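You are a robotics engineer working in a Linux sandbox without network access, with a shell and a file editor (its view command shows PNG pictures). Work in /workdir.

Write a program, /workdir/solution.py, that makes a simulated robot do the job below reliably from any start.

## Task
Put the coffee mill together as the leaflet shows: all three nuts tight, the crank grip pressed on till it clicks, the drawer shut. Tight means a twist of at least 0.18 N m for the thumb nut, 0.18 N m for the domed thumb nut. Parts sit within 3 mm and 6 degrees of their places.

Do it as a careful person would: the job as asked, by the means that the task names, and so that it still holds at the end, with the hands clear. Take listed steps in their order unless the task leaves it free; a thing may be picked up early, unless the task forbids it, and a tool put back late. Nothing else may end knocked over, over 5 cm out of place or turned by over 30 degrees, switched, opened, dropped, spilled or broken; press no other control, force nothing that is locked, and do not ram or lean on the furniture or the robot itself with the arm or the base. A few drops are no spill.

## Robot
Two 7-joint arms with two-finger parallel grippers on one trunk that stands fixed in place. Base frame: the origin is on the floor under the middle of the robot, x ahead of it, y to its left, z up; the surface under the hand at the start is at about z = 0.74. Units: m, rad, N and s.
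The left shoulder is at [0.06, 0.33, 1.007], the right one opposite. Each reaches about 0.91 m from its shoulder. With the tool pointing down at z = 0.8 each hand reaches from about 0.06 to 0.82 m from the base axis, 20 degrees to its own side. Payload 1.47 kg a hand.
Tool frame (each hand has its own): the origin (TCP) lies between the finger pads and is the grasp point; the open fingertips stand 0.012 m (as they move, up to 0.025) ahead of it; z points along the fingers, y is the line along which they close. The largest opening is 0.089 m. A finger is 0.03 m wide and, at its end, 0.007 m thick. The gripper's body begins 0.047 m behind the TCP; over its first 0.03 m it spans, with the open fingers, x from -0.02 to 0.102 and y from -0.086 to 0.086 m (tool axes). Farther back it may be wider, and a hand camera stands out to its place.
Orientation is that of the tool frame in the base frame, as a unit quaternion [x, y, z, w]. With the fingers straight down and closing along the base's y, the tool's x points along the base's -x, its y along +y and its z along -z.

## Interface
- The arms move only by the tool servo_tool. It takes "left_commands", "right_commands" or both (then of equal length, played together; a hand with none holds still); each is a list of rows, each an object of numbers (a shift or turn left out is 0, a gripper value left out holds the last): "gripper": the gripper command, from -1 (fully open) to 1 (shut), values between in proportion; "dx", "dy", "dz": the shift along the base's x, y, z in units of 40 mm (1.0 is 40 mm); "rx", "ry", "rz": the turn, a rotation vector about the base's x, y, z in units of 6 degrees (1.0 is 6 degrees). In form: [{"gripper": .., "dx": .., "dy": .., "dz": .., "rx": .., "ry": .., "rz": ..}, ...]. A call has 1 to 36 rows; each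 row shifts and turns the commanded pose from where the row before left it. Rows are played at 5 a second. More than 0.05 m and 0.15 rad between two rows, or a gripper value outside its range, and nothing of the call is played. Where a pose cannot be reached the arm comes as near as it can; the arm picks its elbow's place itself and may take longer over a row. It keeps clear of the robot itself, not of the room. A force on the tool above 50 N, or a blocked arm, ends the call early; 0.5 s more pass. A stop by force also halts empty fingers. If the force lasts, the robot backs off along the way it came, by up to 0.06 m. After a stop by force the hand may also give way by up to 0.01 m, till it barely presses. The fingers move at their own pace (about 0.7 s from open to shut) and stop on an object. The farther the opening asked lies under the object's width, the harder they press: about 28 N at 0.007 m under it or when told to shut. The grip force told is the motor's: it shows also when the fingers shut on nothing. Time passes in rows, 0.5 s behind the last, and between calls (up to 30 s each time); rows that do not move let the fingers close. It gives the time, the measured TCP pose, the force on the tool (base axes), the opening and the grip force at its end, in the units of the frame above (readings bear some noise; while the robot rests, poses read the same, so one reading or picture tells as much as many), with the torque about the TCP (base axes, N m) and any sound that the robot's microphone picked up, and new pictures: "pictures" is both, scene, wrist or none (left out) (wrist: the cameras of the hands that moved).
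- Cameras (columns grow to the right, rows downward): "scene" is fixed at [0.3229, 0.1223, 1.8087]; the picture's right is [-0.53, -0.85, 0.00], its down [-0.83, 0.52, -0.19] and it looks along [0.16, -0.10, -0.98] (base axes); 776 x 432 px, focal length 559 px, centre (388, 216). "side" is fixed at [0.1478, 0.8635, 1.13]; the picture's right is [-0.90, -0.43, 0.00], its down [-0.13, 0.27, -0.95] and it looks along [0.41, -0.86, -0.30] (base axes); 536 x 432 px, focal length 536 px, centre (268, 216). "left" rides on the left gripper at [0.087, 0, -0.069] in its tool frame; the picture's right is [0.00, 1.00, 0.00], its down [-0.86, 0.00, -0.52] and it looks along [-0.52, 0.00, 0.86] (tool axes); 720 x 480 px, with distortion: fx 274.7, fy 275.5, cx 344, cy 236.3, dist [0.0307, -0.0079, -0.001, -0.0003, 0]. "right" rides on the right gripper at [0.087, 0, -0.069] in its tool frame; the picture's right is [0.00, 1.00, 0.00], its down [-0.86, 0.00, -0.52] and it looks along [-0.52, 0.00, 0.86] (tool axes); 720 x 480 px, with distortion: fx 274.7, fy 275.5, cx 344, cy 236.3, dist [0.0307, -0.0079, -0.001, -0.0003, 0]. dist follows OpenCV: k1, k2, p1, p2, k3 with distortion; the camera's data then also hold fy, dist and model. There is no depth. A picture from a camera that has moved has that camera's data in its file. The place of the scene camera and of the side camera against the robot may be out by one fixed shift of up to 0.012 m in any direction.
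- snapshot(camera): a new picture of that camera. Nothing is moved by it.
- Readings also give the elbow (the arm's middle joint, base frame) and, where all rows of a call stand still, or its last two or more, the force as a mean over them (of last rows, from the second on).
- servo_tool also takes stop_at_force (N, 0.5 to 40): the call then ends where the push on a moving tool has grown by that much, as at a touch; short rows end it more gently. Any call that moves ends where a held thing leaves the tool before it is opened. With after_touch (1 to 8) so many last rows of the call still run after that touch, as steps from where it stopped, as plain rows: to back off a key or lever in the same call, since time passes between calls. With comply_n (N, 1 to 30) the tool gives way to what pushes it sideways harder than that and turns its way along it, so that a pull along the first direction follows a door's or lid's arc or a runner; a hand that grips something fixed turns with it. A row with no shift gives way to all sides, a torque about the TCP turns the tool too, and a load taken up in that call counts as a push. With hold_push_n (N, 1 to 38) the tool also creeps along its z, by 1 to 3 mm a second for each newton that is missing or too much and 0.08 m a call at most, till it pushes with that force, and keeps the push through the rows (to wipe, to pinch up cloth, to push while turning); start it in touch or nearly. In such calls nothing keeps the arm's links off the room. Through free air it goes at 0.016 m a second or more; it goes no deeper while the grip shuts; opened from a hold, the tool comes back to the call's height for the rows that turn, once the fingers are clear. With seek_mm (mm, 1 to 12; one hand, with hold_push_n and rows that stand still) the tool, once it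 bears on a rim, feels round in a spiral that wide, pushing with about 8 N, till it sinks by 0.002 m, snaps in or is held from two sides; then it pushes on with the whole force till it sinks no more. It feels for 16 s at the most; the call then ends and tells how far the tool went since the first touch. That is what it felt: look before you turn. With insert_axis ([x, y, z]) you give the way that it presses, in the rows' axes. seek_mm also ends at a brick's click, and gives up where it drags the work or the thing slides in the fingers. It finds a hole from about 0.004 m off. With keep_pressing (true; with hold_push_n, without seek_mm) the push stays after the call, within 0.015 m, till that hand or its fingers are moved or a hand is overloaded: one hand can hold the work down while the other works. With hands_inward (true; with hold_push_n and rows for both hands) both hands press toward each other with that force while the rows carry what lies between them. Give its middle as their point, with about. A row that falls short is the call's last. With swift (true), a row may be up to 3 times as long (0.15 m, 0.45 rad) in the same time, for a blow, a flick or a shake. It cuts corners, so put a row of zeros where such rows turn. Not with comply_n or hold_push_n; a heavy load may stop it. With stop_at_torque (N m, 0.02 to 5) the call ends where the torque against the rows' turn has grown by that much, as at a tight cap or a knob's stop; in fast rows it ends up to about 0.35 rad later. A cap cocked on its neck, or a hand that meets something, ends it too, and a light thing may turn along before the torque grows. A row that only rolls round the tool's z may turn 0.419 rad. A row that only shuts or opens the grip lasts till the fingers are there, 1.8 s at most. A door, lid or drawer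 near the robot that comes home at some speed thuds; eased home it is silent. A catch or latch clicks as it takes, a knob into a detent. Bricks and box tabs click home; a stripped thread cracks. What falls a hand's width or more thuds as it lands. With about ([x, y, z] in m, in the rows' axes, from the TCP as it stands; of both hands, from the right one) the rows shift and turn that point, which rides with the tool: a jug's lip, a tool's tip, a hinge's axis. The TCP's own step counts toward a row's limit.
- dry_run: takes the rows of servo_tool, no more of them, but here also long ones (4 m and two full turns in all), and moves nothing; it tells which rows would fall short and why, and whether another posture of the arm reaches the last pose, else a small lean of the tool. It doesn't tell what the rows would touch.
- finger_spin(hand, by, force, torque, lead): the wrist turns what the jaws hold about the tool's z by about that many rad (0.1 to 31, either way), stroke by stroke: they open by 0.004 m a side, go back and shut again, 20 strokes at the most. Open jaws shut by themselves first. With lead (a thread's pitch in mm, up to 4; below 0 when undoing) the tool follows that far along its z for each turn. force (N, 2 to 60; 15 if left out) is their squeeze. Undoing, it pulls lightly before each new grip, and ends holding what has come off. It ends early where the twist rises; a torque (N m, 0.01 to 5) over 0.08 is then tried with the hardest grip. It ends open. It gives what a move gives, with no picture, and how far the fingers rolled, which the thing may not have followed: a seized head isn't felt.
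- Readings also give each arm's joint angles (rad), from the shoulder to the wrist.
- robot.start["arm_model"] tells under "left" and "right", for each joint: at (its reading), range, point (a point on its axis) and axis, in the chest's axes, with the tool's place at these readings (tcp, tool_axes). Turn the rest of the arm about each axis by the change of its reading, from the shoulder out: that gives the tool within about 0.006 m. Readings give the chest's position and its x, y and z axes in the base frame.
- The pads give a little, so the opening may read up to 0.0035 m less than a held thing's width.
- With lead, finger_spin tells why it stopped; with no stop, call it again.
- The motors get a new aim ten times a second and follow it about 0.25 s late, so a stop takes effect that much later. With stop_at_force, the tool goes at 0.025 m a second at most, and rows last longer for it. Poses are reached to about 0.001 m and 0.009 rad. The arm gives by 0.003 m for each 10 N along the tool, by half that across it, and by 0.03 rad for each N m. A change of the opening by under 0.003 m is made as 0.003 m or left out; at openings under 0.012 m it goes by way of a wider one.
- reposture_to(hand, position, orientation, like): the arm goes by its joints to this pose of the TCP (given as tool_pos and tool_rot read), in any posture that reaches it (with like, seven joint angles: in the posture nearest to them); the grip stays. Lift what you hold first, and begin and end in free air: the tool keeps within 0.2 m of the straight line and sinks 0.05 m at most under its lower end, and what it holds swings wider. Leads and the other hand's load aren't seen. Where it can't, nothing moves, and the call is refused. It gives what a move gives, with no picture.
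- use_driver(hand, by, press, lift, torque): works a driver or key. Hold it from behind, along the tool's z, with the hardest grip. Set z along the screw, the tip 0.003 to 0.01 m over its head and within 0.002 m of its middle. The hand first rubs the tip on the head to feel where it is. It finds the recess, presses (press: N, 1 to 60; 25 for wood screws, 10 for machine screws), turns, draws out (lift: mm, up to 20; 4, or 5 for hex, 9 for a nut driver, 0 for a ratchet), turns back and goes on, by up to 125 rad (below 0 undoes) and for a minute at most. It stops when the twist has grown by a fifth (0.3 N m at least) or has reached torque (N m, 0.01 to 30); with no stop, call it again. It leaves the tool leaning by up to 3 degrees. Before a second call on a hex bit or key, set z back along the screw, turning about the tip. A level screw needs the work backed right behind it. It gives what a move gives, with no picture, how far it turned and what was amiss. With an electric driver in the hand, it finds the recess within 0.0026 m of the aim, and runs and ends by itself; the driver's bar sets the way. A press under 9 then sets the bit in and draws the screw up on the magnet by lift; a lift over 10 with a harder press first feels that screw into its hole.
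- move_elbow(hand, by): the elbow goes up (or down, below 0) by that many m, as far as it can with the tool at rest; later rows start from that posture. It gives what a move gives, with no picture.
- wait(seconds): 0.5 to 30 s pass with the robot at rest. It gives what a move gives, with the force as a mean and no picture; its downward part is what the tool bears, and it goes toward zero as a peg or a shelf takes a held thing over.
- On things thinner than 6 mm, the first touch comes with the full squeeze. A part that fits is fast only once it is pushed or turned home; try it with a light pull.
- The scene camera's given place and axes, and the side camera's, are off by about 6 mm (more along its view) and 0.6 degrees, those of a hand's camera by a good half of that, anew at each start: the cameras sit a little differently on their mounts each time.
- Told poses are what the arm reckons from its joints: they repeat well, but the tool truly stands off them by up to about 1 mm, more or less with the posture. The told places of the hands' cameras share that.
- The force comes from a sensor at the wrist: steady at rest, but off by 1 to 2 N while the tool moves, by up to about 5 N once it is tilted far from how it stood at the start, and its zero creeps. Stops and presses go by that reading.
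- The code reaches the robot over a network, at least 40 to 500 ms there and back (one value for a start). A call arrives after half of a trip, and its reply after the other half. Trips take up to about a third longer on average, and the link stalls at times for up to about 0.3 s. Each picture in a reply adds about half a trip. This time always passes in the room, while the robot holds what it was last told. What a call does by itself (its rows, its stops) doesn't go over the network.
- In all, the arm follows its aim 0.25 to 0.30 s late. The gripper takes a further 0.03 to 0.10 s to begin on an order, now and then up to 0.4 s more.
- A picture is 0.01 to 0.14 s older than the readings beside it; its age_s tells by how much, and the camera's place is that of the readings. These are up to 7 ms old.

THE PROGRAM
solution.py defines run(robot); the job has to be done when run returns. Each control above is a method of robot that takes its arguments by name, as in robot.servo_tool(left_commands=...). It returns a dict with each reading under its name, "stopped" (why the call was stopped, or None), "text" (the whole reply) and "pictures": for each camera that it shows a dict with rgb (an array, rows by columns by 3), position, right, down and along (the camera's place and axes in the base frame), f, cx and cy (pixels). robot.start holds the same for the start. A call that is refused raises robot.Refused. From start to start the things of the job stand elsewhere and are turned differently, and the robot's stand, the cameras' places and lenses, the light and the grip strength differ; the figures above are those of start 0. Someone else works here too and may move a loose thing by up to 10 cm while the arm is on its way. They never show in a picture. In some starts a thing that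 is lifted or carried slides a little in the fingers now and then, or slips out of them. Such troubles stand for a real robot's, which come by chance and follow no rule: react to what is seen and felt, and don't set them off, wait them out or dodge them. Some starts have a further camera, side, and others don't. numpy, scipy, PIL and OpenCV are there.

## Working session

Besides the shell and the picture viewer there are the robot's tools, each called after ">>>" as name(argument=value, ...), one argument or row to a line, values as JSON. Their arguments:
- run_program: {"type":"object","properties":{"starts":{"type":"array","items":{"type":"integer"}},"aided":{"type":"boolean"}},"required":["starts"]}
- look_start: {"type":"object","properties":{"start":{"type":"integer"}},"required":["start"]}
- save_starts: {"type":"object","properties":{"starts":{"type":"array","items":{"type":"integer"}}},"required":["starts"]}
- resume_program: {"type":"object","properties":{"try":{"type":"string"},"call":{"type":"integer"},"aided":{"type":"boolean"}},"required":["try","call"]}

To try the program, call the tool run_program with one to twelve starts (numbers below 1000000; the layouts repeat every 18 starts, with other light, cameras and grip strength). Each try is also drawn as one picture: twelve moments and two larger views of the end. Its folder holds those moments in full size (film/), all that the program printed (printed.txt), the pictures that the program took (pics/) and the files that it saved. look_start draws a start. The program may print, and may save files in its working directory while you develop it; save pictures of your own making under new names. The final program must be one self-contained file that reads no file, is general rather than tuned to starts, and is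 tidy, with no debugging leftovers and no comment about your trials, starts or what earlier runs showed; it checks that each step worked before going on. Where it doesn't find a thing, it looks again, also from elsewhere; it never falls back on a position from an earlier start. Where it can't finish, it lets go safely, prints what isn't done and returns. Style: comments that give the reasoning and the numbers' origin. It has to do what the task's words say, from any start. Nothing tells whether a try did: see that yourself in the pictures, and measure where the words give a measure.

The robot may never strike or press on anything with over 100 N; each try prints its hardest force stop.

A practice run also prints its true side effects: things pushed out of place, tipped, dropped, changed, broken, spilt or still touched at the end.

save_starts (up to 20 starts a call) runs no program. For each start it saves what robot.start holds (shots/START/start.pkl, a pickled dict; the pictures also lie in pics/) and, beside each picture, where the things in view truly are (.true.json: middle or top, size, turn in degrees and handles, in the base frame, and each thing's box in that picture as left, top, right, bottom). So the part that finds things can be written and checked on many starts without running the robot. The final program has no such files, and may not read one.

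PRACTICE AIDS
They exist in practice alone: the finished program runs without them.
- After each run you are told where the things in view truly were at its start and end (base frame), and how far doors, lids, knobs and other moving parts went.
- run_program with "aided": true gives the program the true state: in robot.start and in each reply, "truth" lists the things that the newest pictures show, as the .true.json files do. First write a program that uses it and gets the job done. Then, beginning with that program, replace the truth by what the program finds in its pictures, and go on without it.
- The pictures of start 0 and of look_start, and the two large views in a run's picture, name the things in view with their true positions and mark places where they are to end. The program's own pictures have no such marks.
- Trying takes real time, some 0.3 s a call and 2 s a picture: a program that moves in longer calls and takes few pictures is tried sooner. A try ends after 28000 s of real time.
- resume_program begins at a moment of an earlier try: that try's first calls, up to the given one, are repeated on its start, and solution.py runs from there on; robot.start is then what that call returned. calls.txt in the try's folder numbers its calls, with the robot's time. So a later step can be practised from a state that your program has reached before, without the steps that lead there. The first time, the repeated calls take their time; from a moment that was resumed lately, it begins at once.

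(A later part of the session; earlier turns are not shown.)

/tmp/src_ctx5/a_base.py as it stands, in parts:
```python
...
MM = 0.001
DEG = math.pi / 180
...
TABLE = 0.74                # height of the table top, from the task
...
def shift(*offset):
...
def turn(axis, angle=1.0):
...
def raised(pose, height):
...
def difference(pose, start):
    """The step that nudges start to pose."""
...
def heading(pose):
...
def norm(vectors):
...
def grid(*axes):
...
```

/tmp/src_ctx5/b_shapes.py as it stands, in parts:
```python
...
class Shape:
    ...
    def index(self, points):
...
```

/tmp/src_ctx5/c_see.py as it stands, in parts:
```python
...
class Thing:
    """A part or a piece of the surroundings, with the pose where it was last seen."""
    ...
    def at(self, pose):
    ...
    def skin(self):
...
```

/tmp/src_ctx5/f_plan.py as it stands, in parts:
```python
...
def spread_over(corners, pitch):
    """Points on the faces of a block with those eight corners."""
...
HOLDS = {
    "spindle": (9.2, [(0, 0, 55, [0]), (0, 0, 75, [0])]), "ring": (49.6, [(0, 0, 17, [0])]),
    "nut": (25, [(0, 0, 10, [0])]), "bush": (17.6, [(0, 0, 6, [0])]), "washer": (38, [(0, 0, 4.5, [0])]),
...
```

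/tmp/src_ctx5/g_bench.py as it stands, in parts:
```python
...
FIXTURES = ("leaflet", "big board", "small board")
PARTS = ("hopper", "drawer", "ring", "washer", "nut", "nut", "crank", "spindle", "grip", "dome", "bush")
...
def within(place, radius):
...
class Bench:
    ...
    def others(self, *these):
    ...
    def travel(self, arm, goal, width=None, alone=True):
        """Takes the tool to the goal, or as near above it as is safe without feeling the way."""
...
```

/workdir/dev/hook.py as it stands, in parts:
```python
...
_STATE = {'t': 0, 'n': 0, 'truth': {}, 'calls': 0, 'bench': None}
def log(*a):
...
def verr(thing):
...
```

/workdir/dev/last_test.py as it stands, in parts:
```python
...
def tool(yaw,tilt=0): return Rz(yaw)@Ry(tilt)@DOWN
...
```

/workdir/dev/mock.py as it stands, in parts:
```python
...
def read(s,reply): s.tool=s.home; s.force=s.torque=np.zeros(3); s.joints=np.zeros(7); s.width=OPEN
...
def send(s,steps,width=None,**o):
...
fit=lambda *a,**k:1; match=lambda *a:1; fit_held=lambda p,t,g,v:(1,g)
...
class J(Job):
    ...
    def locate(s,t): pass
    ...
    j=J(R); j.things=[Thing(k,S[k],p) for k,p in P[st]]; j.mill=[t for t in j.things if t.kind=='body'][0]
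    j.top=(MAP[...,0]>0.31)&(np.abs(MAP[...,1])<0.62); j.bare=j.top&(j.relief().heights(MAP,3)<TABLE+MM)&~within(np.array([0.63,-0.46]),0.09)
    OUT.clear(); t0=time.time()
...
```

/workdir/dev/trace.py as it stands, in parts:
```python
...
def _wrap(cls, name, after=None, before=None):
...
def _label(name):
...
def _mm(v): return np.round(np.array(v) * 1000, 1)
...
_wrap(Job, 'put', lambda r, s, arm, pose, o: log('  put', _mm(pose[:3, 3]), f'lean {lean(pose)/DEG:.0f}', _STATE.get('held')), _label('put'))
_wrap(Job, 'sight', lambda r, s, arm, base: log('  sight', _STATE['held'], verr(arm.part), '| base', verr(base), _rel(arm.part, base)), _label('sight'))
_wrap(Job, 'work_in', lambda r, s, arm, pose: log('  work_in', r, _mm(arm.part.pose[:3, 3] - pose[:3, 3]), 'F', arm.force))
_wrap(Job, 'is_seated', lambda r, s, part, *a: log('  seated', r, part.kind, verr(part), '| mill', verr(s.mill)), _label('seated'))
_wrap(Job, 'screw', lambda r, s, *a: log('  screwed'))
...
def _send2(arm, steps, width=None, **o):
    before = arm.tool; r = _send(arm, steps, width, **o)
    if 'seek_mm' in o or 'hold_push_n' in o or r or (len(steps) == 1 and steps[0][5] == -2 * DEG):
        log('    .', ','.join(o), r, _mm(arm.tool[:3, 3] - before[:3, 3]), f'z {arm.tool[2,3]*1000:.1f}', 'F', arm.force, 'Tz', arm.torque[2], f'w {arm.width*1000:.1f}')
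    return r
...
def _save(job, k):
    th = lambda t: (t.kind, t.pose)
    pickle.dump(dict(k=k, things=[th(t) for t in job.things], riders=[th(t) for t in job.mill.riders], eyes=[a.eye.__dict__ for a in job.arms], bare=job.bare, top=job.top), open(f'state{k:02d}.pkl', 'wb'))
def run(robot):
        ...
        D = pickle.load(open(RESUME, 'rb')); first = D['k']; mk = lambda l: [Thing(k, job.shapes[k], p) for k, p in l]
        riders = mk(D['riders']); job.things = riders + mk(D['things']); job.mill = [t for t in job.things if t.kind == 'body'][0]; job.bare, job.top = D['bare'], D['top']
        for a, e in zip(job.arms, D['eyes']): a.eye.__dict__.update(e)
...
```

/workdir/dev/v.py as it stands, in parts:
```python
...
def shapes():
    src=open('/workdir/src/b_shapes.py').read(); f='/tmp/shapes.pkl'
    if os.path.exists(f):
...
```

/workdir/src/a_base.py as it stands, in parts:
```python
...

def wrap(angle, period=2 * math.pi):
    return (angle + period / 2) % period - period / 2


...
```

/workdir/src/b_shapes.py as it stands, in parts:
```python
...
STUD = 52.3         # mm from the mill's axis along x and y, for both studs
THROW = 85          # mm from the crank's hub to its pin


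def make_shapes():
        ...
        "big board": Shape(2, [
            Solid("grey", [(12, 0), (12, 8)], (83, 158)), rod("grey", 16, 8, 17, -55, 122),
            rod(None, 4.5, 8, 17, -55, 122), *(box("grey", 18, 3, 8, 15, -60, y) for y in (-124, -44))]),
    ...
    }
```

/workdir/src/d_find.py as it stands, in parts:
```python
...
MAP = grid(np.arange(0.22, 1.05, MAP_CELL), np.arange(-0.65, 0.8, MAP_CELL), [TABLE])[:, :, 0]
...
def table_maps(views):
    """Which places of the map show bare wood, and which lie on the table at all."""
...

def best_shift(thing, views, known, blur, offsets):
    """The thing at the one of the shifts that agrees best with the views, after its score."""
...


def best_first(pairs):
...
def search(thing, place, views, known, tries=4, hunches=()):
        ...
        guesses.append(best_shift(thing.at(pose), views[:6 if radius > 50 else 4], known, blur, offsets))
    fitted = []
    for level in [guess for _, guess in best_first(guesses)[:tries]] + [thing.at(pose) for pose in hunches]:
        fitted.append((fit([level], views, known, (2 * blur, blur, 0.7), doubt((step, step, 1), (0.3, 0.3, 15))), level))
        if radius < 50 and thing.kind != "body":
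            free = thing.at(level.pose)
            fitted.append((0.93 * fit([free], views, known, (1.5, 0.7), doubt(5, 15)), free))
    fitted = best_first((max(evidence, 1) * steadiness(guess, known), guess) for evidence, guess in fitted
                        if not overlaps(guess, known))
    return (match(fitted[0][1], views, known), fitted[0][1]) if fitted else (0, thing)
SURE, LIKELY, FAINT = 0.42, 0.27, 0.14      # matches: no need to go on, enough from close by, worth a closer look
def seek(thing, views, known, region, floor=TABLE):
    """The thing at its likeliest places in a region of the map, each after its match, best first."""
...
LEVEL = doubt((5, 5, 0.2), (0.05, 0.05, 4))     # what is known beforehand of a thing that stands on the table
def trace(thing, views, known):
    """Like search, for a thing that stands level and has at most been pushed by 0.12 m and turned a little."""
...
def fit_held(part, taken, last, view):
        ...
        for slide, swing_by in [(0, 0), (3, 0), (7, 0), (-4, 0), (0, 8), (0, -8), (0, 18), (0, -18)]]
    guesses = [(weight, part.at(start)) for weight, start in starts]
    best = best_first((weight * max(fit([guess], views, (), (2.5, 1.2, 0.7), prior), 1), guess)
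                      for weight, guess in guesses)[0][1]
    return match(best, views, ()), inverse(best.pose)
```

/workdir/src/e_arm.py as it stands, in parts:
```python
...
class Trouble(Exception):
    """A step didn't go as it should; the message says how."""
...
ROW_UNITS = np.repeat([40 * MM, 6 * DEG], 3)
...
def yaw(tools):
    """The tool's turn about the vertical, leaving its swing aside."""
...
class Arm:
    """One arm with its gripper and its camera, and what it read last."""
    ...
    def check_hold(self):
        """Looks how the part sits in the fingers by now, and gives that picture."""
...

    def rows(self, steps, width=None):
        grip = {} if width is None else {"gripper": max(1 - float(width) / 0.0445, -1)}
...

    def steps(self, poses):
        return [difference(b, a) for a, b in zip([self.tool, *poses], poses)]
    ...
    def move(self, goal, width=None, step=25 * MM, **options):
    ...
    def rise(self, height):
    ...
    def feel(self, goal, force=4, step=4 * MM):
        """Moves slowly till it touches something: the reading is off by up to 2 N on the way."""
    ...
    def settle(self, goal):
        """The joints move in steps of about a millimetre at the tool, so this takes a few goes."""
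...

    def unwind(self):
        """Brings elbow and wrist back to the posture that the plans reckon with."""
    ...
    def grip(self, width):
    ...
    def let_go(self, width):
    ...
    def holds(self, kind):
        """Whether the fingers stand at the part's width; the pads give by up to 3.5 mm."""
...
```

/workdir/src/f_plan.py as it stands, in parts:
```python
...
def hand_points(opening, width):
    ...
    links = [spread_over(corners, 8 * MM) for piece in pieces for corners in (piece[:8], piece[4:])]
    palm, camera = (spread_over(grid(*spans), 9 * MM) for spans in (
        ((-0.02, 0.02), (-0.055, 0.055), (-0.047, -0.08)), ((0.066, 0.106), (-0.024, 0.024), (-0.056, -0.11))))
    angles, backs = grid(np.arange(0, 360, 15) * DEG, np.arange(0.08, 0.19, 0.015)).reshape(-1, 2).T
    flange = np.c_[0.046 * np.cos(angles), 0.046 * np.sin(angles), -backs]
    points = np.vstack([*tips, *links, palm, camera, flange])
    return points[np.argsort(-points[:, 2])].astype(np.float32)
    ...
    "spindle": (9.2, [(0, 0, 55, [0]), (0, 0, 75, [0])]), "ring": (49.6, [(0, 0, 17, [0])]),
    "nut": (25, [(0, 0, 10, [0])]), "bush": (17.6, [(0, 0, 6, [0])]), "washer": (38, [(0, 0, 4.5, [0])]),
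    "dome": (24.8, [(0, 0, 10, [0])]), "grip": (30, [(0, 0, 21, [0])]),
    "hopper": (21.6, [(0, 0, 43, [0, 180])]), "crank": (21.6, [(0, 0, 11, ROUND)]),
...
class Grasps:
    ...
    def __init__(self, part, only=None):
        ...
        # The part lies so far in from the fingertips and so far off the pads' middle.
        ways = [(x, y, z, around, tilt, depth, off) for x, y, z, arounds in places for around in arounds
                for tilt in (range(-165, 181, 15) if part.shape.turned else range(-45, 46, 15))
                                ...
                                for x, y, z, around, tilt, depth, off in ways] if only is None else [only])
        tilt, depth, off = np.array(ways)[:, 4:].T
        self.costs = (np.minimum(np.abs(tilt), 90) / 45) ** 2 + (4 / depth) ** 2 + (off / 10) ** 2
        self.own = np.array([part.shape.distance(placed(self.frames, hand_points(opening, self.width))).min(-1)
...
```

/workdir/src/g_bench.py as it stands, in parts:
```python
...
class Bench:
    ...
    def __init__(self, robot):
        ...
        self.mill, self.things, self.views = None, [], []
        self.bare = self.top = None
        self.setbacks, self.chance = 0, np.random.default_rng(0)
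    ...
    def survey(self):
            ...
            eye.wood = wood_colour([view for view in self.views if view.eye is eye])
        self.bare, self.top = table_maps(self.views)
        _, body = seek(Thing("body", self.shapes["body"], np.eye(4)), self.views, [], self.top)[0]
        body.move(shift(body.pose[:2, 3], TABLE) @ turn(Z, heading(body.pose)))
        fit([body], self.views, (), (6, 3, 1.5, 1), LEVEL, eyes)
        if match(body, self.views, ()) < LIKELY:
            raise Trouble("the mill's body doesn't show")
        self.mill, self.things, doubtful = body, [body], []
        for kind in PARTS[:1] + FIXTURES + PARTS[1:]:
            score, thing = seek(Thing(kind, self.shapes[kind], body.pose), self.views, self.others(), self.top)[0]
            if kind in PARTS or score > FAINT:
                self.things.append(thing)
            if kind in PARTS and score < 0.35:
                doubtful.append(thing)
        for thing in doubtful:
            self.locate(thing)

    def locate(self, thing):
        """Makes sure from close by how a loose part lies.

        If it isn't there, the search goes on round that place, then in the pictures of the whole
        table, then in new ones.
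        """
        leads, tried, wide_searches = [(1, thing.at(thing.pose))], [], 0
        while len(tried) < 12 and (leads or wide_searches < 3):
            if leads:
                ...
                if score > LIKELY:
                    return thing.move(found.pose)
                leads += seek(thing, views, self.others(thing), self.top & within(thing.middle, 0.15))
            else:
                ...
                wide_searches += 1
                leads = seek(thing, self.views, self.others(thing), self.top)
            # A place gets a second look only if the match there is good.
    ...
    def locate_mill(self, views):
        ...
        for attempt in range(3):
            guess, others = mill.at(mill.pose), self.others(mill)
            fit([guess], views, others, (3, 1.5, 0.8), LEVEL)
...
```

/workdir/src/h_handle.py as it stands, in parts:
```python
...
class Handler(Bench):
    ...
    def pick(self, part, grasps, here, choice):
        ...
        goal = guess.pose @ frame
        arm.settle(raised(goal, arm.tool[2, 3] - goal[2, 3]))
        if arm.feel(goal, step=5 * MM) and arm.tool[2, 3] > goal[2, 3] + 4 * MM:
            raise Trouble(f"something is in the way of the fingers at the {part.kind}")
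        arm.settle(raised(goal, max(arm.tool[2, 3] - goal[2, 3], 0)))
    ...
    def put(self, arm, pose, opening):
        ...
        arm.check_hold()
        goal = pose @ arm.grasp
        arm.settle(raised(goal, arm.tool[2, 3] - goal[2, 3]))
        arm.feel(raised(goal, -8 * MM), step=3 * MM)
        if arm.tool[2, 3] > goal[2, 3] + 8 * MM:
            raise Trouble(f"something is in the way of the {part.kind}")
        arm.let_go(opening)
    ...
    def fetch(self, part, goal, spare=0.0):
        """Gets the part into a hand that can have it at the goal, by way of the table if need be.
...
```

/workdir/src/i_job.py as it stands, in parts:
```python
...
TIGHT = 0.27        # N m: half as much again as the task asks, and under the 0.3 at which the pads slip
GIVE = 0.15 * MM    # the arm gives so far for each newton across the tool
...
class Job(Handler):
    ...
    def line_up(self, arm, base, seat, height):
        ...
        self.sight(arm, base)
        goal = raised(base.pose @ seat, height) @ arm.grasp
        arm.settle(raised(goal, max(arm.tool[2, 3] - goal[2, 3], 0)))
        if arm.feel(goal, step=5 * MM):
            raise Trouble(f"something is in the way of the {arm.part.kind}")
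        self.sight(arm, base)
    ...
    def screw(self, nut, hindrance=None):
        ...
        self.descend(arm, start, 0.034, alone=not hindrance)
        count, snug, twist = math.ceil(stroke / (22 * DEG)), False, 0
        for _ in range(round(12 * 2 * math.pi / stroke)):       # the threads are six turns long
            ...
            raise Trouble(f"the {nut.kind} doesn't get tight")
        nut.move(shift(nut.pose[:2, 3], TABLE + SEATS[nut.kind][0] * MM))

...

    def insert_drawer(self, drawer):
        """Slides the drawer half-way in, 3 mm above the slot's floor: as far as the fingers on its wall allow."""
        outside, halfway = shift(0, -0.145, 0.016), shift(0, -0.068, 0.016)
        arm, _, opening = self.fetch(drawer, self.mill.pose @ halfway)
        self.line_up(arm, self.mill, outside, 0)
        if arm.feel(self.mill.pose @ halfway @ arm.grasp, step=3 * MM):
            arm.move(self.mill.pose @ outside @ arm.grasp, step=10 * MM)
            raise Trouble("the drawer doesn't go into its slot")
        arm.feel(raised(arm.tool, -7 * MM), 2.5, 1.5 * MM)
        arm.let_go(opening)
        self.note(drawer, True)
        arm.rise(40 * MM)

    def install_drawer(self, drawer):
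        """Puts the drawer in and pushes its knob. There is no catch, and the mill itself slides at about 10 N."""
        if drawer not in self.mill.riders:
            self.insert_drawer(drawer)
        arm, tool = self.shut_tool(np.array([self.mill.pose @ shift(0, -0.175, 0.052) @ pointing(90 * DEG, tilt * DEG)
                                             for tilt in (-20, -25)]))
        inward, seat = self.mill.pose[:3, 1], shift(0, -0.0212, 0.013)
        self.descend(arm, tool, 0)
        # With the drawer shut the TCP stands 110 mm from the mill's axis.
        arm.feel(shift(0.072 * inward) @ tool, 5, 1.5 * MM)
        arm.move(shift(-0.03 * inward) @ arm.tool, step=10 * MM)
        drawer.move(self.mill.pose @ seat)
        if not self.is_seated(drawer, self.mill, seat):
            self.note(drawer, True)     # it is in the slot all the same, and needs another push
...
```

```bash
cd /workdir; cat > dev/ed.py <<'EOF'
def sub(f, a, b, n=1):
    f='/workdir/'+f; s=open(f).read(); assert s.count(a)>=1, (f,a); assert n==0 or s.count(a)==n, (f,a,s.count(a)); open(f,'w').write(s.replace(a,b))
def between(f, a, b, new):
    """replace from the start of a up to the start of b (None: the end)"""
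    f='/workdir/'+f; s=open(f).read(); i=s.index(a); j=s.index(b,i+1) if b else len(s); open(f,'w').write(s[:i]+new+s[j:])
EOF
python - <<'EOF'
exec(open('/workdir/dev/ed.py').read())
between('src/f_plan.py','    palm, camera = (spread_over','    angles, backs','''    palm, bracket, camera = (spread_over(grid(*spans), 9 * MM) for spans in (
        ((-0.02, 0.032), (-0.055, 0.055), (-0.047, -0.08)), ((0.04, 0.058), (-0.024, 0.024), (-0.06, -0.07)),
        ((0.066, 0.106), (-0.024, 0.024), (-0.056, -0.11))))
''')
sub('src/f_plan.py','palm, camera, flange]','palm, bracket, camera, flange]')
sub('src/f_plan.py','''"nut": (25, [(0, 0, 10, [0])]), "bush": (17.6, [(0, 0, 6, [0])]), "washer": (38, [(0, 0, 4.5, [0])]),
    "dome": (24.8, [(0, 0, 10, [0])]), "grip": (30, [(0, 0, 21, [0])]),''','''"nut": (25, [(0, 0, 10, [0]), (0, 0, 7, [0])]), "washer": (38, [(0, 0, 4.5, [0]), (0, 0, 6, [0])]),
    "bush": (17.6, [(0, 0, 6, [0])]), "dome": (24.8, [(0, 0, 10, [0])]), "grip": (30, [(0, 0, 21, [0])]),''')
sub('src/f_plan.py','''        ways = [(x, y, z, around, tilt, depth, off) for x, y, z, arounds in places for around in arounds''','''        ways = [(x, y, z, around, tilt, depth, off) for x, y, z, arounds in places for around in arounds''')
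sub('src/f_plan.py','''        tilt, depth, off = np.array(ways)[:, 4:].T
        self.costs = (np.minimum(np.abs(tilt), 90) / 45) ** 2 + (4 / depth) ** 2 + (off / 10) ** 2''','''        _, _, height, _, tilt, depth, off = np.array(ways).T
        self.costs = (np.minimum(np.abs(tilt), 90) / 45) ** 2 + (4 / depth) ** 2 + (off / 10) ** 2 \\
            + 2 * (height != height[0])         # the first place is the best''')
# in-hand
between('src/d_find.py','    guesses = [(weight, part.at(start))','    return match(best','''    fitted = []
    for weight, start in starts:
        guess = part.at(start)
        evidence = max(fit([guess], views, (), (2.5, 1.2, 0.7), prior), 1)
        moved = norm(guess.skin - part.at(start).skin).mean()
        fitted.append((weight * evidence / (1 + (moved / (3 * MM)) ** 2), guess))
    best = best_first(fitted)[0][1]
''')
sub('src/d_find.py','''def best_shift(''','''def rested(thing):
    """The thing's pose without the small errors that resting on the table or on a board rules out."""
    pose, slant = thing.pose, np.cross(thing.pose[:3, 2], Z) * np.sign(thing.pose[2, 2])
    if norm(slant) * thing.shape.radius < 1.5 * MM and abs(pose[2, 2]) > 0.5:
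        pose = shift(thing.middle) @ turn(slant) @ shift(-thing.middle) @ pose
    lift = min(TABLE + np.array([0, BOARD * MM]) - thing.at(pose).skin[:, 2].min(), key=abs)
    return raised(pose, lift * (abs(lift) < 3 * MM))


def best_shift(''')
sub('src/b_shapes.py','''THROW = 85          # mm from the crank's hub to its pin
''','''THROW = 85          # mm from the crank's hub to its pin
BOARD = 8           # mm, the thickness of the drying boards
''')
sub('src/b_shapes.py','[(12, 0), (12, 8)]','[(12, 0), (12, BOARD)]',2)
sub('src/a_base.py','''def wrap(''','''def levelled(pose):
    """The like pose that stands flat on the table."""
    return shift(pose[:2, 3], TABLE) @ turn(Z, heading(pose))


def wrap(''')
between('src/g_bench.py','        self.bare, self.top = table_maps','    def locate(self','''        self.bare, self.top = table_maps(self.views)
        # Things beyond the arms' reach can't be parts of the job.
        self.near = self.top & (within(self.left.shoulder, 0.84) | within(self.right.shoulder, 0.84))
        _, body = seek(Thing("body", self.shapes["body"], np.eye(4)), self.views, [], self.near)[0]
        body.move(levelled(body.pose))
        fit([body], self.views, (), (6, 3, 1.5, 1), LEVEL, eyes)
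        if match(body, self.views, ()) < LIKELY:
            raise Trouble("the mill's body doesn't show")
        self.mill, self.things = body, [body]
        # From afar the domed nut and the bush look alike, so the one is made sure of before the other is sought.
        for kinds in (PARTS[:1] + FIXTURES + PARTS[1:-1], PARTS[-1:]):
            doubtful = []
            for kind in kinds:
                region = self.near if kind in PARTS else self.top
                score, thing = seek(Thing(kind, self.shapes[kind], body.pose), self.views, self.others(), region)[0]
                thing.move(levelled(thing.pose) if kind in FIXTURES else rested(thing))
                if kind in PARTS or score > FAINT:
                    self.things.append(thing)
                if kind in PARTS and (score < 0.35 or kind == "dome"):
                    doubtful.append(thing)
            for thing in doubtful:
                self.locate(thing)

''')
sub('src/g_bench.py','self.bare = self.top = None','self.bare = self.top = self.near = None')
sub('src/g_bench.py','return thing.move(found.pose)','return thing.move(rested(found))')
sub('src/g_bench.py','self.others(thing), self.top & within','self.others(thing), self.near & within')
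sub('src/g_bench.py','leads = seek(thing, self.views, self.others(thing), self.top)','leads = seek(thing, self.views, self.others(thing), self.near)')
sub('src/g_bench.py','guess, others = mill.at(mill.pose), self.others(mill)','guess, others = mill.at(levelled(mill.pose)), self.others(mill)')
# arm
between('src/e_arm.py','    def rows(self','    def steps(','''    def rows(self, steps, widths=None):
        """The rows for some steps of the tool, with one opening of the fingers for all or with one for each."""
        rows = [dict(zip(("dx", "dy", "dz", "rx", "ry", "rz"), (step / ROW_UNITS).tolist())) for step in steps]
        if widths is not None:
            for row, width in zip(rows, np.broadcast_to(widths, len(rows)).tolist()):
                row["gripper"] = max(1 - width / 0.0445, -1)
        return rows

''')
sub('src/e_arm.py','''    def unwind(self)''','''    def lower(self, goal, beyond=0.0, step=5 * MM):
        """Centres the tool over the goal and feels down to it, or a bit beyond. Gives the height that is left."""
        self.settle(raised(goal, max(self.tool[2, 3] - goal[2, 3], 0)))
        self.feel(raised(goal, -beyond), step=step)
        return self.tool[2, 3] - goal[2, 3]

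    def unwind(self)''')
sub('src/h_handle.py','''        arm.settle(raised(goal, arm.tool[2, 3] - goal[2, 3]))
        if arm.feel(goal, step=5 * MM) and arm.tool[2, 3] > goal[2, 3] + 4 * MM:
''','''        if arm.lower(goal) > 4 * MM:
''')
sub('src/h_handle.py','''        goal = pose @ arm.grasp
        arm.settle(raised(goal, arm.tool[2, 3] - goal[2, 3]))
        arm.feel(raised(goal, -8 * MM), step=3 * MM)
        if arm.tool[2, 3] > goal[2, 3] + 8 * MM:
''','''        if arm.lower(pose @ arm.grasp, 8 * MM, 3 * MM) > 8 * MM:
''')
sub('src/i_job.py','''        goal = raised(base.pose @ seat, height) @ arm.grasp
        arm.settle(raised(goal, max(arm.tool[2, 3] - goal[2, 3], 0)))
        if arm.feel(goal, step=5 * MM):
''','''        if arm.lower(raised(base.pose @ seat, height) @ arm.grasp) > 3 * MM:
''')
sub('src/i_job.py','''        arm.settle(raised(goal, arm.tool[2, 3] - goal[2, 3]))
        if arm.feel(goal):
''','''        if arm.lower(goal) > 3 * MM:
''')
between('src/i_job.py','        count, snug, twist = math','        nut.move(shift(nut.pose','''        count, rest_force, rest_torque = math.ceil(stroke / (22 * DEG)), arm.force, arm.torque
        snug, twist = False, 0
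        arm.grip(0)
        for _ in range(round(12 * 2 * math.pi / stroke)):       # the threads are six turns long
            if not arm.holds(nut.kind):
                raise Trouble(f"the fingers missed the {nut.kind}")
            if snug:
                # The twist grows by up to 0.035 N m a degree, too fast for a stop that comes 0.25 s late.
                for _ in range(int(stroke / (2 * DEG))):
                    arm.send([sideways(-2 * DEG)])
                    twist = arm.torque[2] - rest_torque[2]
                    if twist > TIGHT:
                        break
                snug = twist > 0.06
            else:       # the pitch is 1 mm
                snug = arm.send([sideways(-stroke / count, 0, 0, -stroke / count / (2 * math.pi) * MM)] * count,
                                stop_at_torque=0.12)
            if twist > 0.8 * TIGHT:         # a weak grip slips a little sooner
                break
            # A push from the side shows that the hand isn't on the nut's axis. Half of it is yielded to.
            back = sideways(wrap(yaw(start) - yaw(arm.tool)), (arm.force - rest_force)[:2] * GIVE / 2,
                            start[2, 3] - arm.tool[2, 3])
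            arm.send([np.zeros(6)] + [back / count] * count + [np.zeros(6)] * 2, [0.034] * (count + 2) + [0])
        else:
            raise Trouble(f"the {nut.kind} doesn't get tight")
        arm.grip(0.034)
''')
between('src/i_job.py','    def insert_drawer','    def install_drawer','''    def insert_drawer(self, drawer):
        """Slides the drawer half-way in, 5 mm above the slot's floor: as far as the fingers on its wall allow."""
        outside, halfway = shift(0, -0.145, 0.018), shift(0, -0.068, 0.018)
        arm, _, opening = self.fetch(drawer, self.mill.pose @ halfway)
        self.travel(arm, self.mill.pose @ outside @ arm.grasp)
        arm.check_hold()
        if arm.lower(self.mill.pose @ outside @ arm.grasp) > 3 * MM:
            raise Trouble("something is in the way of the drawer")
        # The camera now faces away from the mill. The slot has 1.8 mm of play a side, so tries 2 mm apart find it.
        for aside in (0, 2, -2, 4, -4):
            start, end = (self.mill.pose @ shift(aside * MM, 0, 0) @ place @ arm.grasp for place in (outside, halfway))
            arm.settle(start)
            arm.feel(end, step=3 * MM)
            if norm(difference(end, arm.tool)[:3]) < 12 * MM:
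                break
            arm.move(start, step=10 * MM)
        else:
            raise Trouble("the drawer doesn't go into its slot")
        if not arm.feel(raised(arm.tool, -12 * MM), 2.5, 1.5 * MM):
            arm.move(start, step=10 * MM)
            raise Trouble("the slot's floor isn't under the drawer")
        arm.let_go(opening)
        self.note(drawer, True)
        arm.rise(40 * MM)

''')
sub('dev/trace.py',"_wrap(Job, 'is_seated', lambda r, s, part, *a: log('  seated', r, part.kind, verr(part), '| mill', verr(s.mill)), _label('seated'))",
'''_match = match
def match(thing, views, others):
    r = _match(thing, views, others); _STATE['match'] = (r, thing.pose); _STATE.setdefault('m', {})[thing.kind] = r; return r
def _seated(r, s, part, base, seat, slack=0):
    m, p = _STATE['match']; d = difference(p, raised(base.pose @ seat, slack))
    log('  seated', r, part.kind, f'{m:.2f}', _mm(d[:3]), np.round(d[3:] / DEG), f"| mill {_STATE['m']['body']:.2f}", verr(s.mill))
_wrap(Job, 'is_seated', _seated, _label('seated'))
_settle = Arm.settle
def _settle2(arm, goal):
    errs = []; mv = arm.move
    def m(*a, **k): errs.append(difference(goal, arm.tool)); return mv(*a, **k)
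    arm.move = m
    try: _settle(arm, goal)
    finally: del arm.move
    errs.append(difference(goal, arm.tool))
    with open('settle.txt', 'a') as f: f.write(repr(np.round(np.array(errs) * 1000, 2).tolist()) + '\\n')
Arm.settle = _settle2''')
sub('dev/trace.py',"or (len(steps) == 1 and steps[0][5] == -2 * DEG):","or 'stop_at_torque' in o or (len(steps) == 1 and steps[0][5] == -2 * DEG):")
sub('dev/trace.py',"f'z {arm.tool[2,3]*1000:.1f}'","f'z {arm.tool[2,3]*1000:.1f} yaw {yaw(arm.tool)/DEG:.0f}'")
sub('dev/trace.py',"bare=job.bare, top=job.top)","bare=job.bare, top=job.top, near=job.near)")
sub('dev/trace.py',"job.bare, job.top = D['bare'], D['top']","job.bare, job.top, job.near = D['bare'], D['top'], D.get('near', D['top'])")
sub('dev/trace.py',"""'| base', verr(base), _rel""","""f"| base {_STATE['m'][base.kind]:.2f}", verr(base), _rel""")
sub('dev/mock.py',"j.top=(MAP","j.near=j.top=(MAP")
EOF
sh dev/mk.sh; timeout 570 sh dev/par.sh dev/mock.py | cut -c1-700
```

```text
2066 solution.py
0 29 s body[l t0 s-73>t0 s33 0+0+1] put[0.48 0.11] spindle[l t15 s4>t15 s-1 1+1+1] ring[l t14 s-127>t30 s29 1+3+2] hopper[r t1 s84>t0 s-45 0+1+0] nut[l t4 s34>t0 s-82 1+1+1] stroke75 nut[l t3 s23>t0 s51 1+1+1] stroke75 bush[l t1 s-90>t0 s-1 1+1+1] washer[l t3 s57>t0 s-1 4+1+3] crank[r t9 s-96>t0 s-45 1+1+0] dome[l t3 s-27>t0 s-1 1+1+0] stroke125 fork r t75 s-52 grip[r t1 s76>t0 s-6 0+1+0] drawer[l t1 s60>t0 s107 1+2+0] !!! put the drawer in: the slot's floor isn't under the drawer
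2 36 s body[l t0 s-50>t0 s43 0+0+1] put[ 0.41 -0.01] spindle[r t15 s55>t15 s-3 1+1+1] ring[r t31 s114>t30 s12 2+3+2] hopper[r t1 s85>t0 s-48 0+1+0] nut[l t3 s55>t0 s-72 1+1+0] stroke75 nut[l t3 s7>t0 s61 1+1+1] stroke75 bush[l t5 s-5>t0 s-6 2+1+1] washer[r t1 s33>t0 s-3 3+1+3] crank[r t19 s-41>t15 s12 2+1+3] dome[r t68 s90>t15 s-98 6+1+7] put[0.43 0.18] dome[l t60 s-24>t30 s52 4+1+2] stroke120 fork r t75 s-73 grip[r t1 s-6>t0 s4 0+1+0] drawer[l t1 s11>t0 s117 1+2+0] !!! put the drawer in: the slot's floor isn't under the drawer
4 31 s body[l t0 s75>t0 s35 1+1+1] put[0.41 0.01] spindle[l t15 s66>t15 s-6 1+1+1] ring[l t30 s-120>t30 s39 2+3+2] hopper[r t0 s77>t0 s-48 1+1+0] nut[l t3 s-2>t0 s-72 1+1+1] stroke75 nut[l t1 s-6>t0 s60 1+1+1] stroke75 bush[l t4 s-49>t0 s-6 1+1+1] washer[r t29 s-22>t45 s-3 5+2+2] crank[r t4 s-39>t0 s-48 1+1+0] dome[r t1 s39>t0 s-3 1+1+1] stroke125 fork r t75 s-42 grip[r t1 s-6>t0 s4 1+1+0] drawer[l t1 s95>t0 s122 1+2+0] !!! put the drawer in: the slot's floor isn't under the drawer
6 31 s body[l t0 s118>t0 s-44 1+1+1] put[ 0.41 -0.15] spindle[l t41 s96>t60 s4 2+3+3] ring[l t35 s7>t45 s4 1+3+2] hopper[r t0 s76>t0 s-33 0+1+0] nut[l t2 s15>t0 s-64 1+1+1] stroke75 nut[l t1 s-58>t0 s72 1+1+0] stroke75 bush[l t48 s-20>t45 s-114 7+6+4] washer[r t2 s-69>t0 s-3 1+1+3] crank[r t10 s-59>t15 s-3 1+1+2] dome[r t6 s5>t0 s-3 1+1+1] stroke120 fork r t75 s-57 grip[r t17 s-3>t15 s4 1+1+0] drawer[l t1 s122>t0 s136 2+3+0] !!! put the drawer in: the slot's floor isn't under the drawer
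8 29 s body[l t0 s-119>t0 s52 1+0+1] put[0.52 0.1 ] spindle[l t57 s7>t45 s62 3+2+2] ring[l t13 s-128>t30 s34 1+3+2] hopper[r t1 s83>t0 s-21 0+1+0] nut[l t1 s-30>t0 s-63 1+1+0] stroke75 nut[l t1 s81>t0 s71 1+1+0] stroke75 bush[l t6 s87>t0 s4 1+1+3] washer[l t3 s5>t0 s4 2+1+3] crank[r t1 s74>t0 s-21 1+1+0] dome[l t2 s-56>t0 s4 1+1+0] stroke120 fork r t75 s-9 grip[r t1 s4>t0 s6 1+1+0] drawer[l t1 s83>t0 s128 1+2+0] !!! put the drawer in: the slot's floor isn't under the drawer
10 35 s body[l t0 s20>t0 s-47 0+0+1] put[0.44 0.03] spindle[r t15 s-1>t15 s2 1+1+1] ring[l t19 s-122>t30 s39 1+3+2] hopper[r t1 s89>t0 s-43 0+1+0] nut[l t15 s110>t75 s-70 2+5+6] stroke75 nut[l t2 s-70>t0 s60 1+1+0] stroke75 bush[l t5 s-49>t0 s-6 1+1+3] washer[r t1 s-18>t0 s2 2+1+5] crank[r t13 s103>t0 s-43 2+1+1] dome[r t7 s78>t0 s2 1+1+1] stroke125 fork r t75 s-52 grip[r t0 s9>t0 s-6 0+1+0] drawer[l t2 s-4>t0 s117 1+2+0] !!! put the drawer in: the slot's floor isn't under the drawer
12 27 s body[l t0 s-56>t0 s52 0+0+1] put[0.56 0.12] spindle[l t58 s-42>t45 s-69 5+2+2] ring[l t29 s-101>t30 s-71 1+3+2] hopper[r t14 s86>t15 s-16 1+1+0] nut[l t47 s7>t45 s-76 2+3+2] stroke75 nut[l t1 s-20>t0 s71 2+1+1] stroke75 bush[l t6 s41>t0 s4 2+1+1] washer[l t5 s60>t0 s4 2+1+5] crank[r t15 s123>t15 s-45 1+1+2] dome[l t4 s40>t0 s4 1+1+1] stroke120 fork r t75 s-3 grip[l t1 s40>t0 s-3 0+1+0] drawer[l t2 s-118>t0 s129 1+3+0] !!! put the drawer in: the slot's floor isn't under the drawer
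16 31 s body[l t0 s-44>t0 s43 1+0+1] put[ 0.41 -0.01] spindle[r t15 s-18>t15 s-3 1+1+1] ring[r t19 s132>t30 s12 1+3+2] hopper[r t1 s90>t0 s-48 0+1+0] nut[l t60 s115>t30 s-70 4+1+2] stroke75 nut[l t3 s25>t0 s61 1+1+0] stroke75 bush[l t3 s-8>t0 s-6 2+1+1] washer[r t4 s62>t0 s-3 3+1+3] crank[r t2 s-114>t0 s-48 1+1+0] dome[r t1 s-44>t0 s-3 1+1+0] stroke120 fork r t75 s-73 grip[r t58 s-12>t30 s32 3+1+1] drawer[l t2 s-66>t0 s117 1+2+0] !!! put the drawer in: the slot's floor isn't under the drawer
1 26 s body[l t0 s19>t0 s-58 0+0+1] put[0.51 0.2 ] spindle[l t15 s-3>t15 s-1 1+1+1] ring[l t29 s87>t30 s14 1+3+2] hopper[r t14 s75>t15 s-37 1+1+0] nut[l t2 s-12>t0 s-82 1+1+0] stroke75 nut[l t3 s23>t0 s51 1+1+1] stroke75 bush[l t15 s-24>t30 s14 4+1+4] washer[l t14 s35>t15 s-1 1+1+3] crank[l t17 s-72>t15 s-1 2+1+2] dome[l t15 s32>t15 s-1 1+1+2] stroke120 fork r t75 s-27 grip[r t3 s15>t0 s3 1+1+0] drawer[l t1 s-149>t0 s110 2+2+0] !!! put the drawer in: the slot's floor isn't under the drawer
3 33 s body[l t0 s-79>t0 s-58 0+0+1] put[0.5  0.12] spindle[l t15 s-35>t15 s-1 1+1+1] ring[l t28 s-83>t30 s29 1+3+2] hopper[r t1 s80>t0 s-42 0+1+0] nut[l t7 s3>t0 s-82 1+1+1] stroke75 nut[l t7 s1>t0 s51 1+1+1] stroke75 bush[l t7 s34>t0 s-1 2+1+1] washer[r t5 s-52>t0 s3 3+1+3] crank[r t2 s71>t0 s-42 1+1+0] dome[l t5 s-1>t0 s-1 1+1+1] stroke125 fork r t75 s-49 grip[r t1 s56>t0 s-3 0+1+0] drawer[l t29 s16>t30 s-70 2+6+4] !!! put the drawer in: the slot's floor isn't under the drawer
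5 32 s body[l t0 s-125>t0 s52 1+0+1] put[0.54 0.2 ] spindle[l t15 s-82>t15 s4 1+1+1] ring[l t24 s-113>t30 s19 1+3+2] hopper[r t14 s78>t15 s-14 1+1+0] nut[l t1 s43>t0 s-63 1+1+0] stroke75 nut[l t16 s-10>t75 s-111 4+6+8] stroke75 bush[l t18 s-4>t15 s4 2+1+3] washer[l t1 s30>t0 s4 1+1+3] crank[l t1 s140>t0 s49 1+1+0] dome[l t9 s33>t0 s4 3+1+1] stroke120 fork r t75 s-1 grip[l t1 s-55>t0 s-3 0+1+0] drawer[l t1 s135>t0 s128 2+2+0] !!! put the drawer in: the slot's floor isn't under the drawer
7 35 s body[l t0 s-83>t0 s-47 0+0+1] put[0.47 0.08] spindle[r t15 s-7>t15 s-82 1+1+1] ring[r t20 s122>t30 s68 1+3+2] hopper[r t1 s84>t0 s-37 0+1+0] nut[l t1 s6>t0 s-72 1+1+0] stroke75 nut[l t5 s31>t0 s60 1+1+1] stroke70 bush[l t5 s-76>t0 s-6 1+1+1] crank[r t12 s-13>t0 s13 1+1+0] put[ 0.39 -0.12] washer[r t1 s87>t0 s-7 1+1+3] crank[l t0 s-81>t0 s39 1+1+0] dome[r t9 s81>t0 s-7 2+1+1] stroke125 fork r t75 s-59 grip[r t0 s55>t0 s2 0+1+0] drawer[l t2 s-49>t0 s117 1+2+0] !!! put the drawer in: the slot's floor isn't under the drawer
9 36 s body[l t0 s21>t0 s-58 0+0+1] put[0.51 0.19] spindle[l t15 s-1>t15 s-1 1+1+1] ring[l t22 s-110>t30 s14 1+3+2] hopper[l t15 s-43>t15 s29 1+1+0] nut[l t22 s-5>t30 s84 2+2+1] stroke75 nut[l t5 s-33>t0 s51 1+1+1] stroke70 bush[l t46 s-102>t45 s28 4+5+4] washer[l t2 s42>t0 s-1 1+1+5] crank[l t0 s-46>t0 s29 1+1+0] dome[r t71 s114>t15 s-76 8+1+7] put[ 0.51 -0.06] dome[l t60 s-4>t30 s43 3+1+2] stroke120 fork r t65 s-28 grip[r t1 s21>t0 s2 0+1+0] drawer[l t1 s96>t0 s107 1+2+0] !!! put the drawer in: the slot's floor isn't under the drawer
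11 27 s body[l t0 s20>t0 s122 0+1+1] put[0.5  0.16] spindle[l t15 s2>t15 s-1 1+1+1] ring[l t30 s-67>t30 s14 1+3+2] hopper[r t1 s78>t0 s-40 0+1+0] nut[l t3 s-27>t0 s-82 1+1+1] stroke75 nut[l t5 s84>t0 s51 1+1+1] stroke80 bush[l t2 s31>t0 s-1 2+1+1] washer[l t1 s-65>t0 s-1 1+1+3] crank[r t0 s-24>t0 s-40 1+2+0] dome[l t8 s-39>t0 s-1 1+1+0] stroke125 fork r t75 s-46 grip[l t1 s-28>t0 s5 0+1+0] drawer[l t5 s128>t0 s107 2+2+0] !!! put the drawer in: the slot's floor isn't under the drawer
13 32 s body[l t0 s-48>t0 s122 0+1+1] put[0.51 0.17] spindle[l t15 s3>t15 s-1 1+1+1] ring[l t30 s-15>t30 s14 1+3+2] hopper[r t14 s75>t15 s-39 1+1+0] nut[l t18 s-12>t15 s-51 1+1+2] stroke75 nut[l t2 s-0>t0 s51 1+1+0] stroke80 bush[l t2 s18>t0 s-1 2+1+1] washer[l t1 s-77>t0 s-1 1+1+3] crank[l t11 s-95>t0 s29 1+1+1] dome[l t1 s24>t0 s-1 1+1+0] stroke120 fork r t75 s-29 grip[l t2 s-3>t0 s5 0+1+0] drawer[l t2 s-145>t0 s110 2+2+0] !!! put the drawer in: the slot's floor isn't under the drawer
17 36 s body[l t0 s121>t0 s-47 1+0+1] put[0.5  0.19] spindle[l t15 s1>t15 s-6 1+1+1] ring[l t30 s-54>t30 s9 1+3+2] hopper[r t15 s73>t15 s-29 1+1+0] nut[l t3 s4>t0 s-72 1+1+1] stroke75 nut[l t4 s1>t0 s-90 1+1+4] put[0.4  0.01] nut[l t60 s91>t30 s58 5+1+2] stroke75 bush[l t6 s-7>t30 s25 2+2+3] washer[l t3 s16>t0 s-6 2+1+3] crank[l t2 s50>t0 s-51 2+1+3] dome[l t1 s-41>t0 s-6 1+1+0] stroke120 fork r t75 s-18 grip[l t1 s2>t0 s2 0+1+0] drawer[l t8 s150>t0 s116 2+2+0] !!! put the drawer in: the slot's floor isn't under the drawer
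```

```bash
cd /workdir; python - <<'EOF'
exec(open('/workdir/dev/ed.py').read())
sub('src/f_plan.py','[(0, 0, 55, [0]), (0, 0, 75, [0])]','[(0, 0, 75, [0]), (0, 0, 55, [0])]')
EOF
sh dev/mk.sh; free -m | head -2; grep -n "def lower" -A6 src/e_arm.py
```

```text
2066 solution.py
               total        used        free      shared  buff/cache   available
Mem:            3984         272        3791          13          89        3712
166:    def lower(self, goal, beyond=0.0, step=5 * MM):
167-        """Centres the tool over the goal and feels down to it, or a bit beyond. Gives the height that is left."""
168-        self.settle(raised(goal, max(self.tool[2, 3] - goal[2, 3], 0)))
169-        self.feel(raised(goal, -beyond), step=step)
170-        return self.tool[2, 3] - goal[2, 3]
171-
172-    def unwind(self):
```

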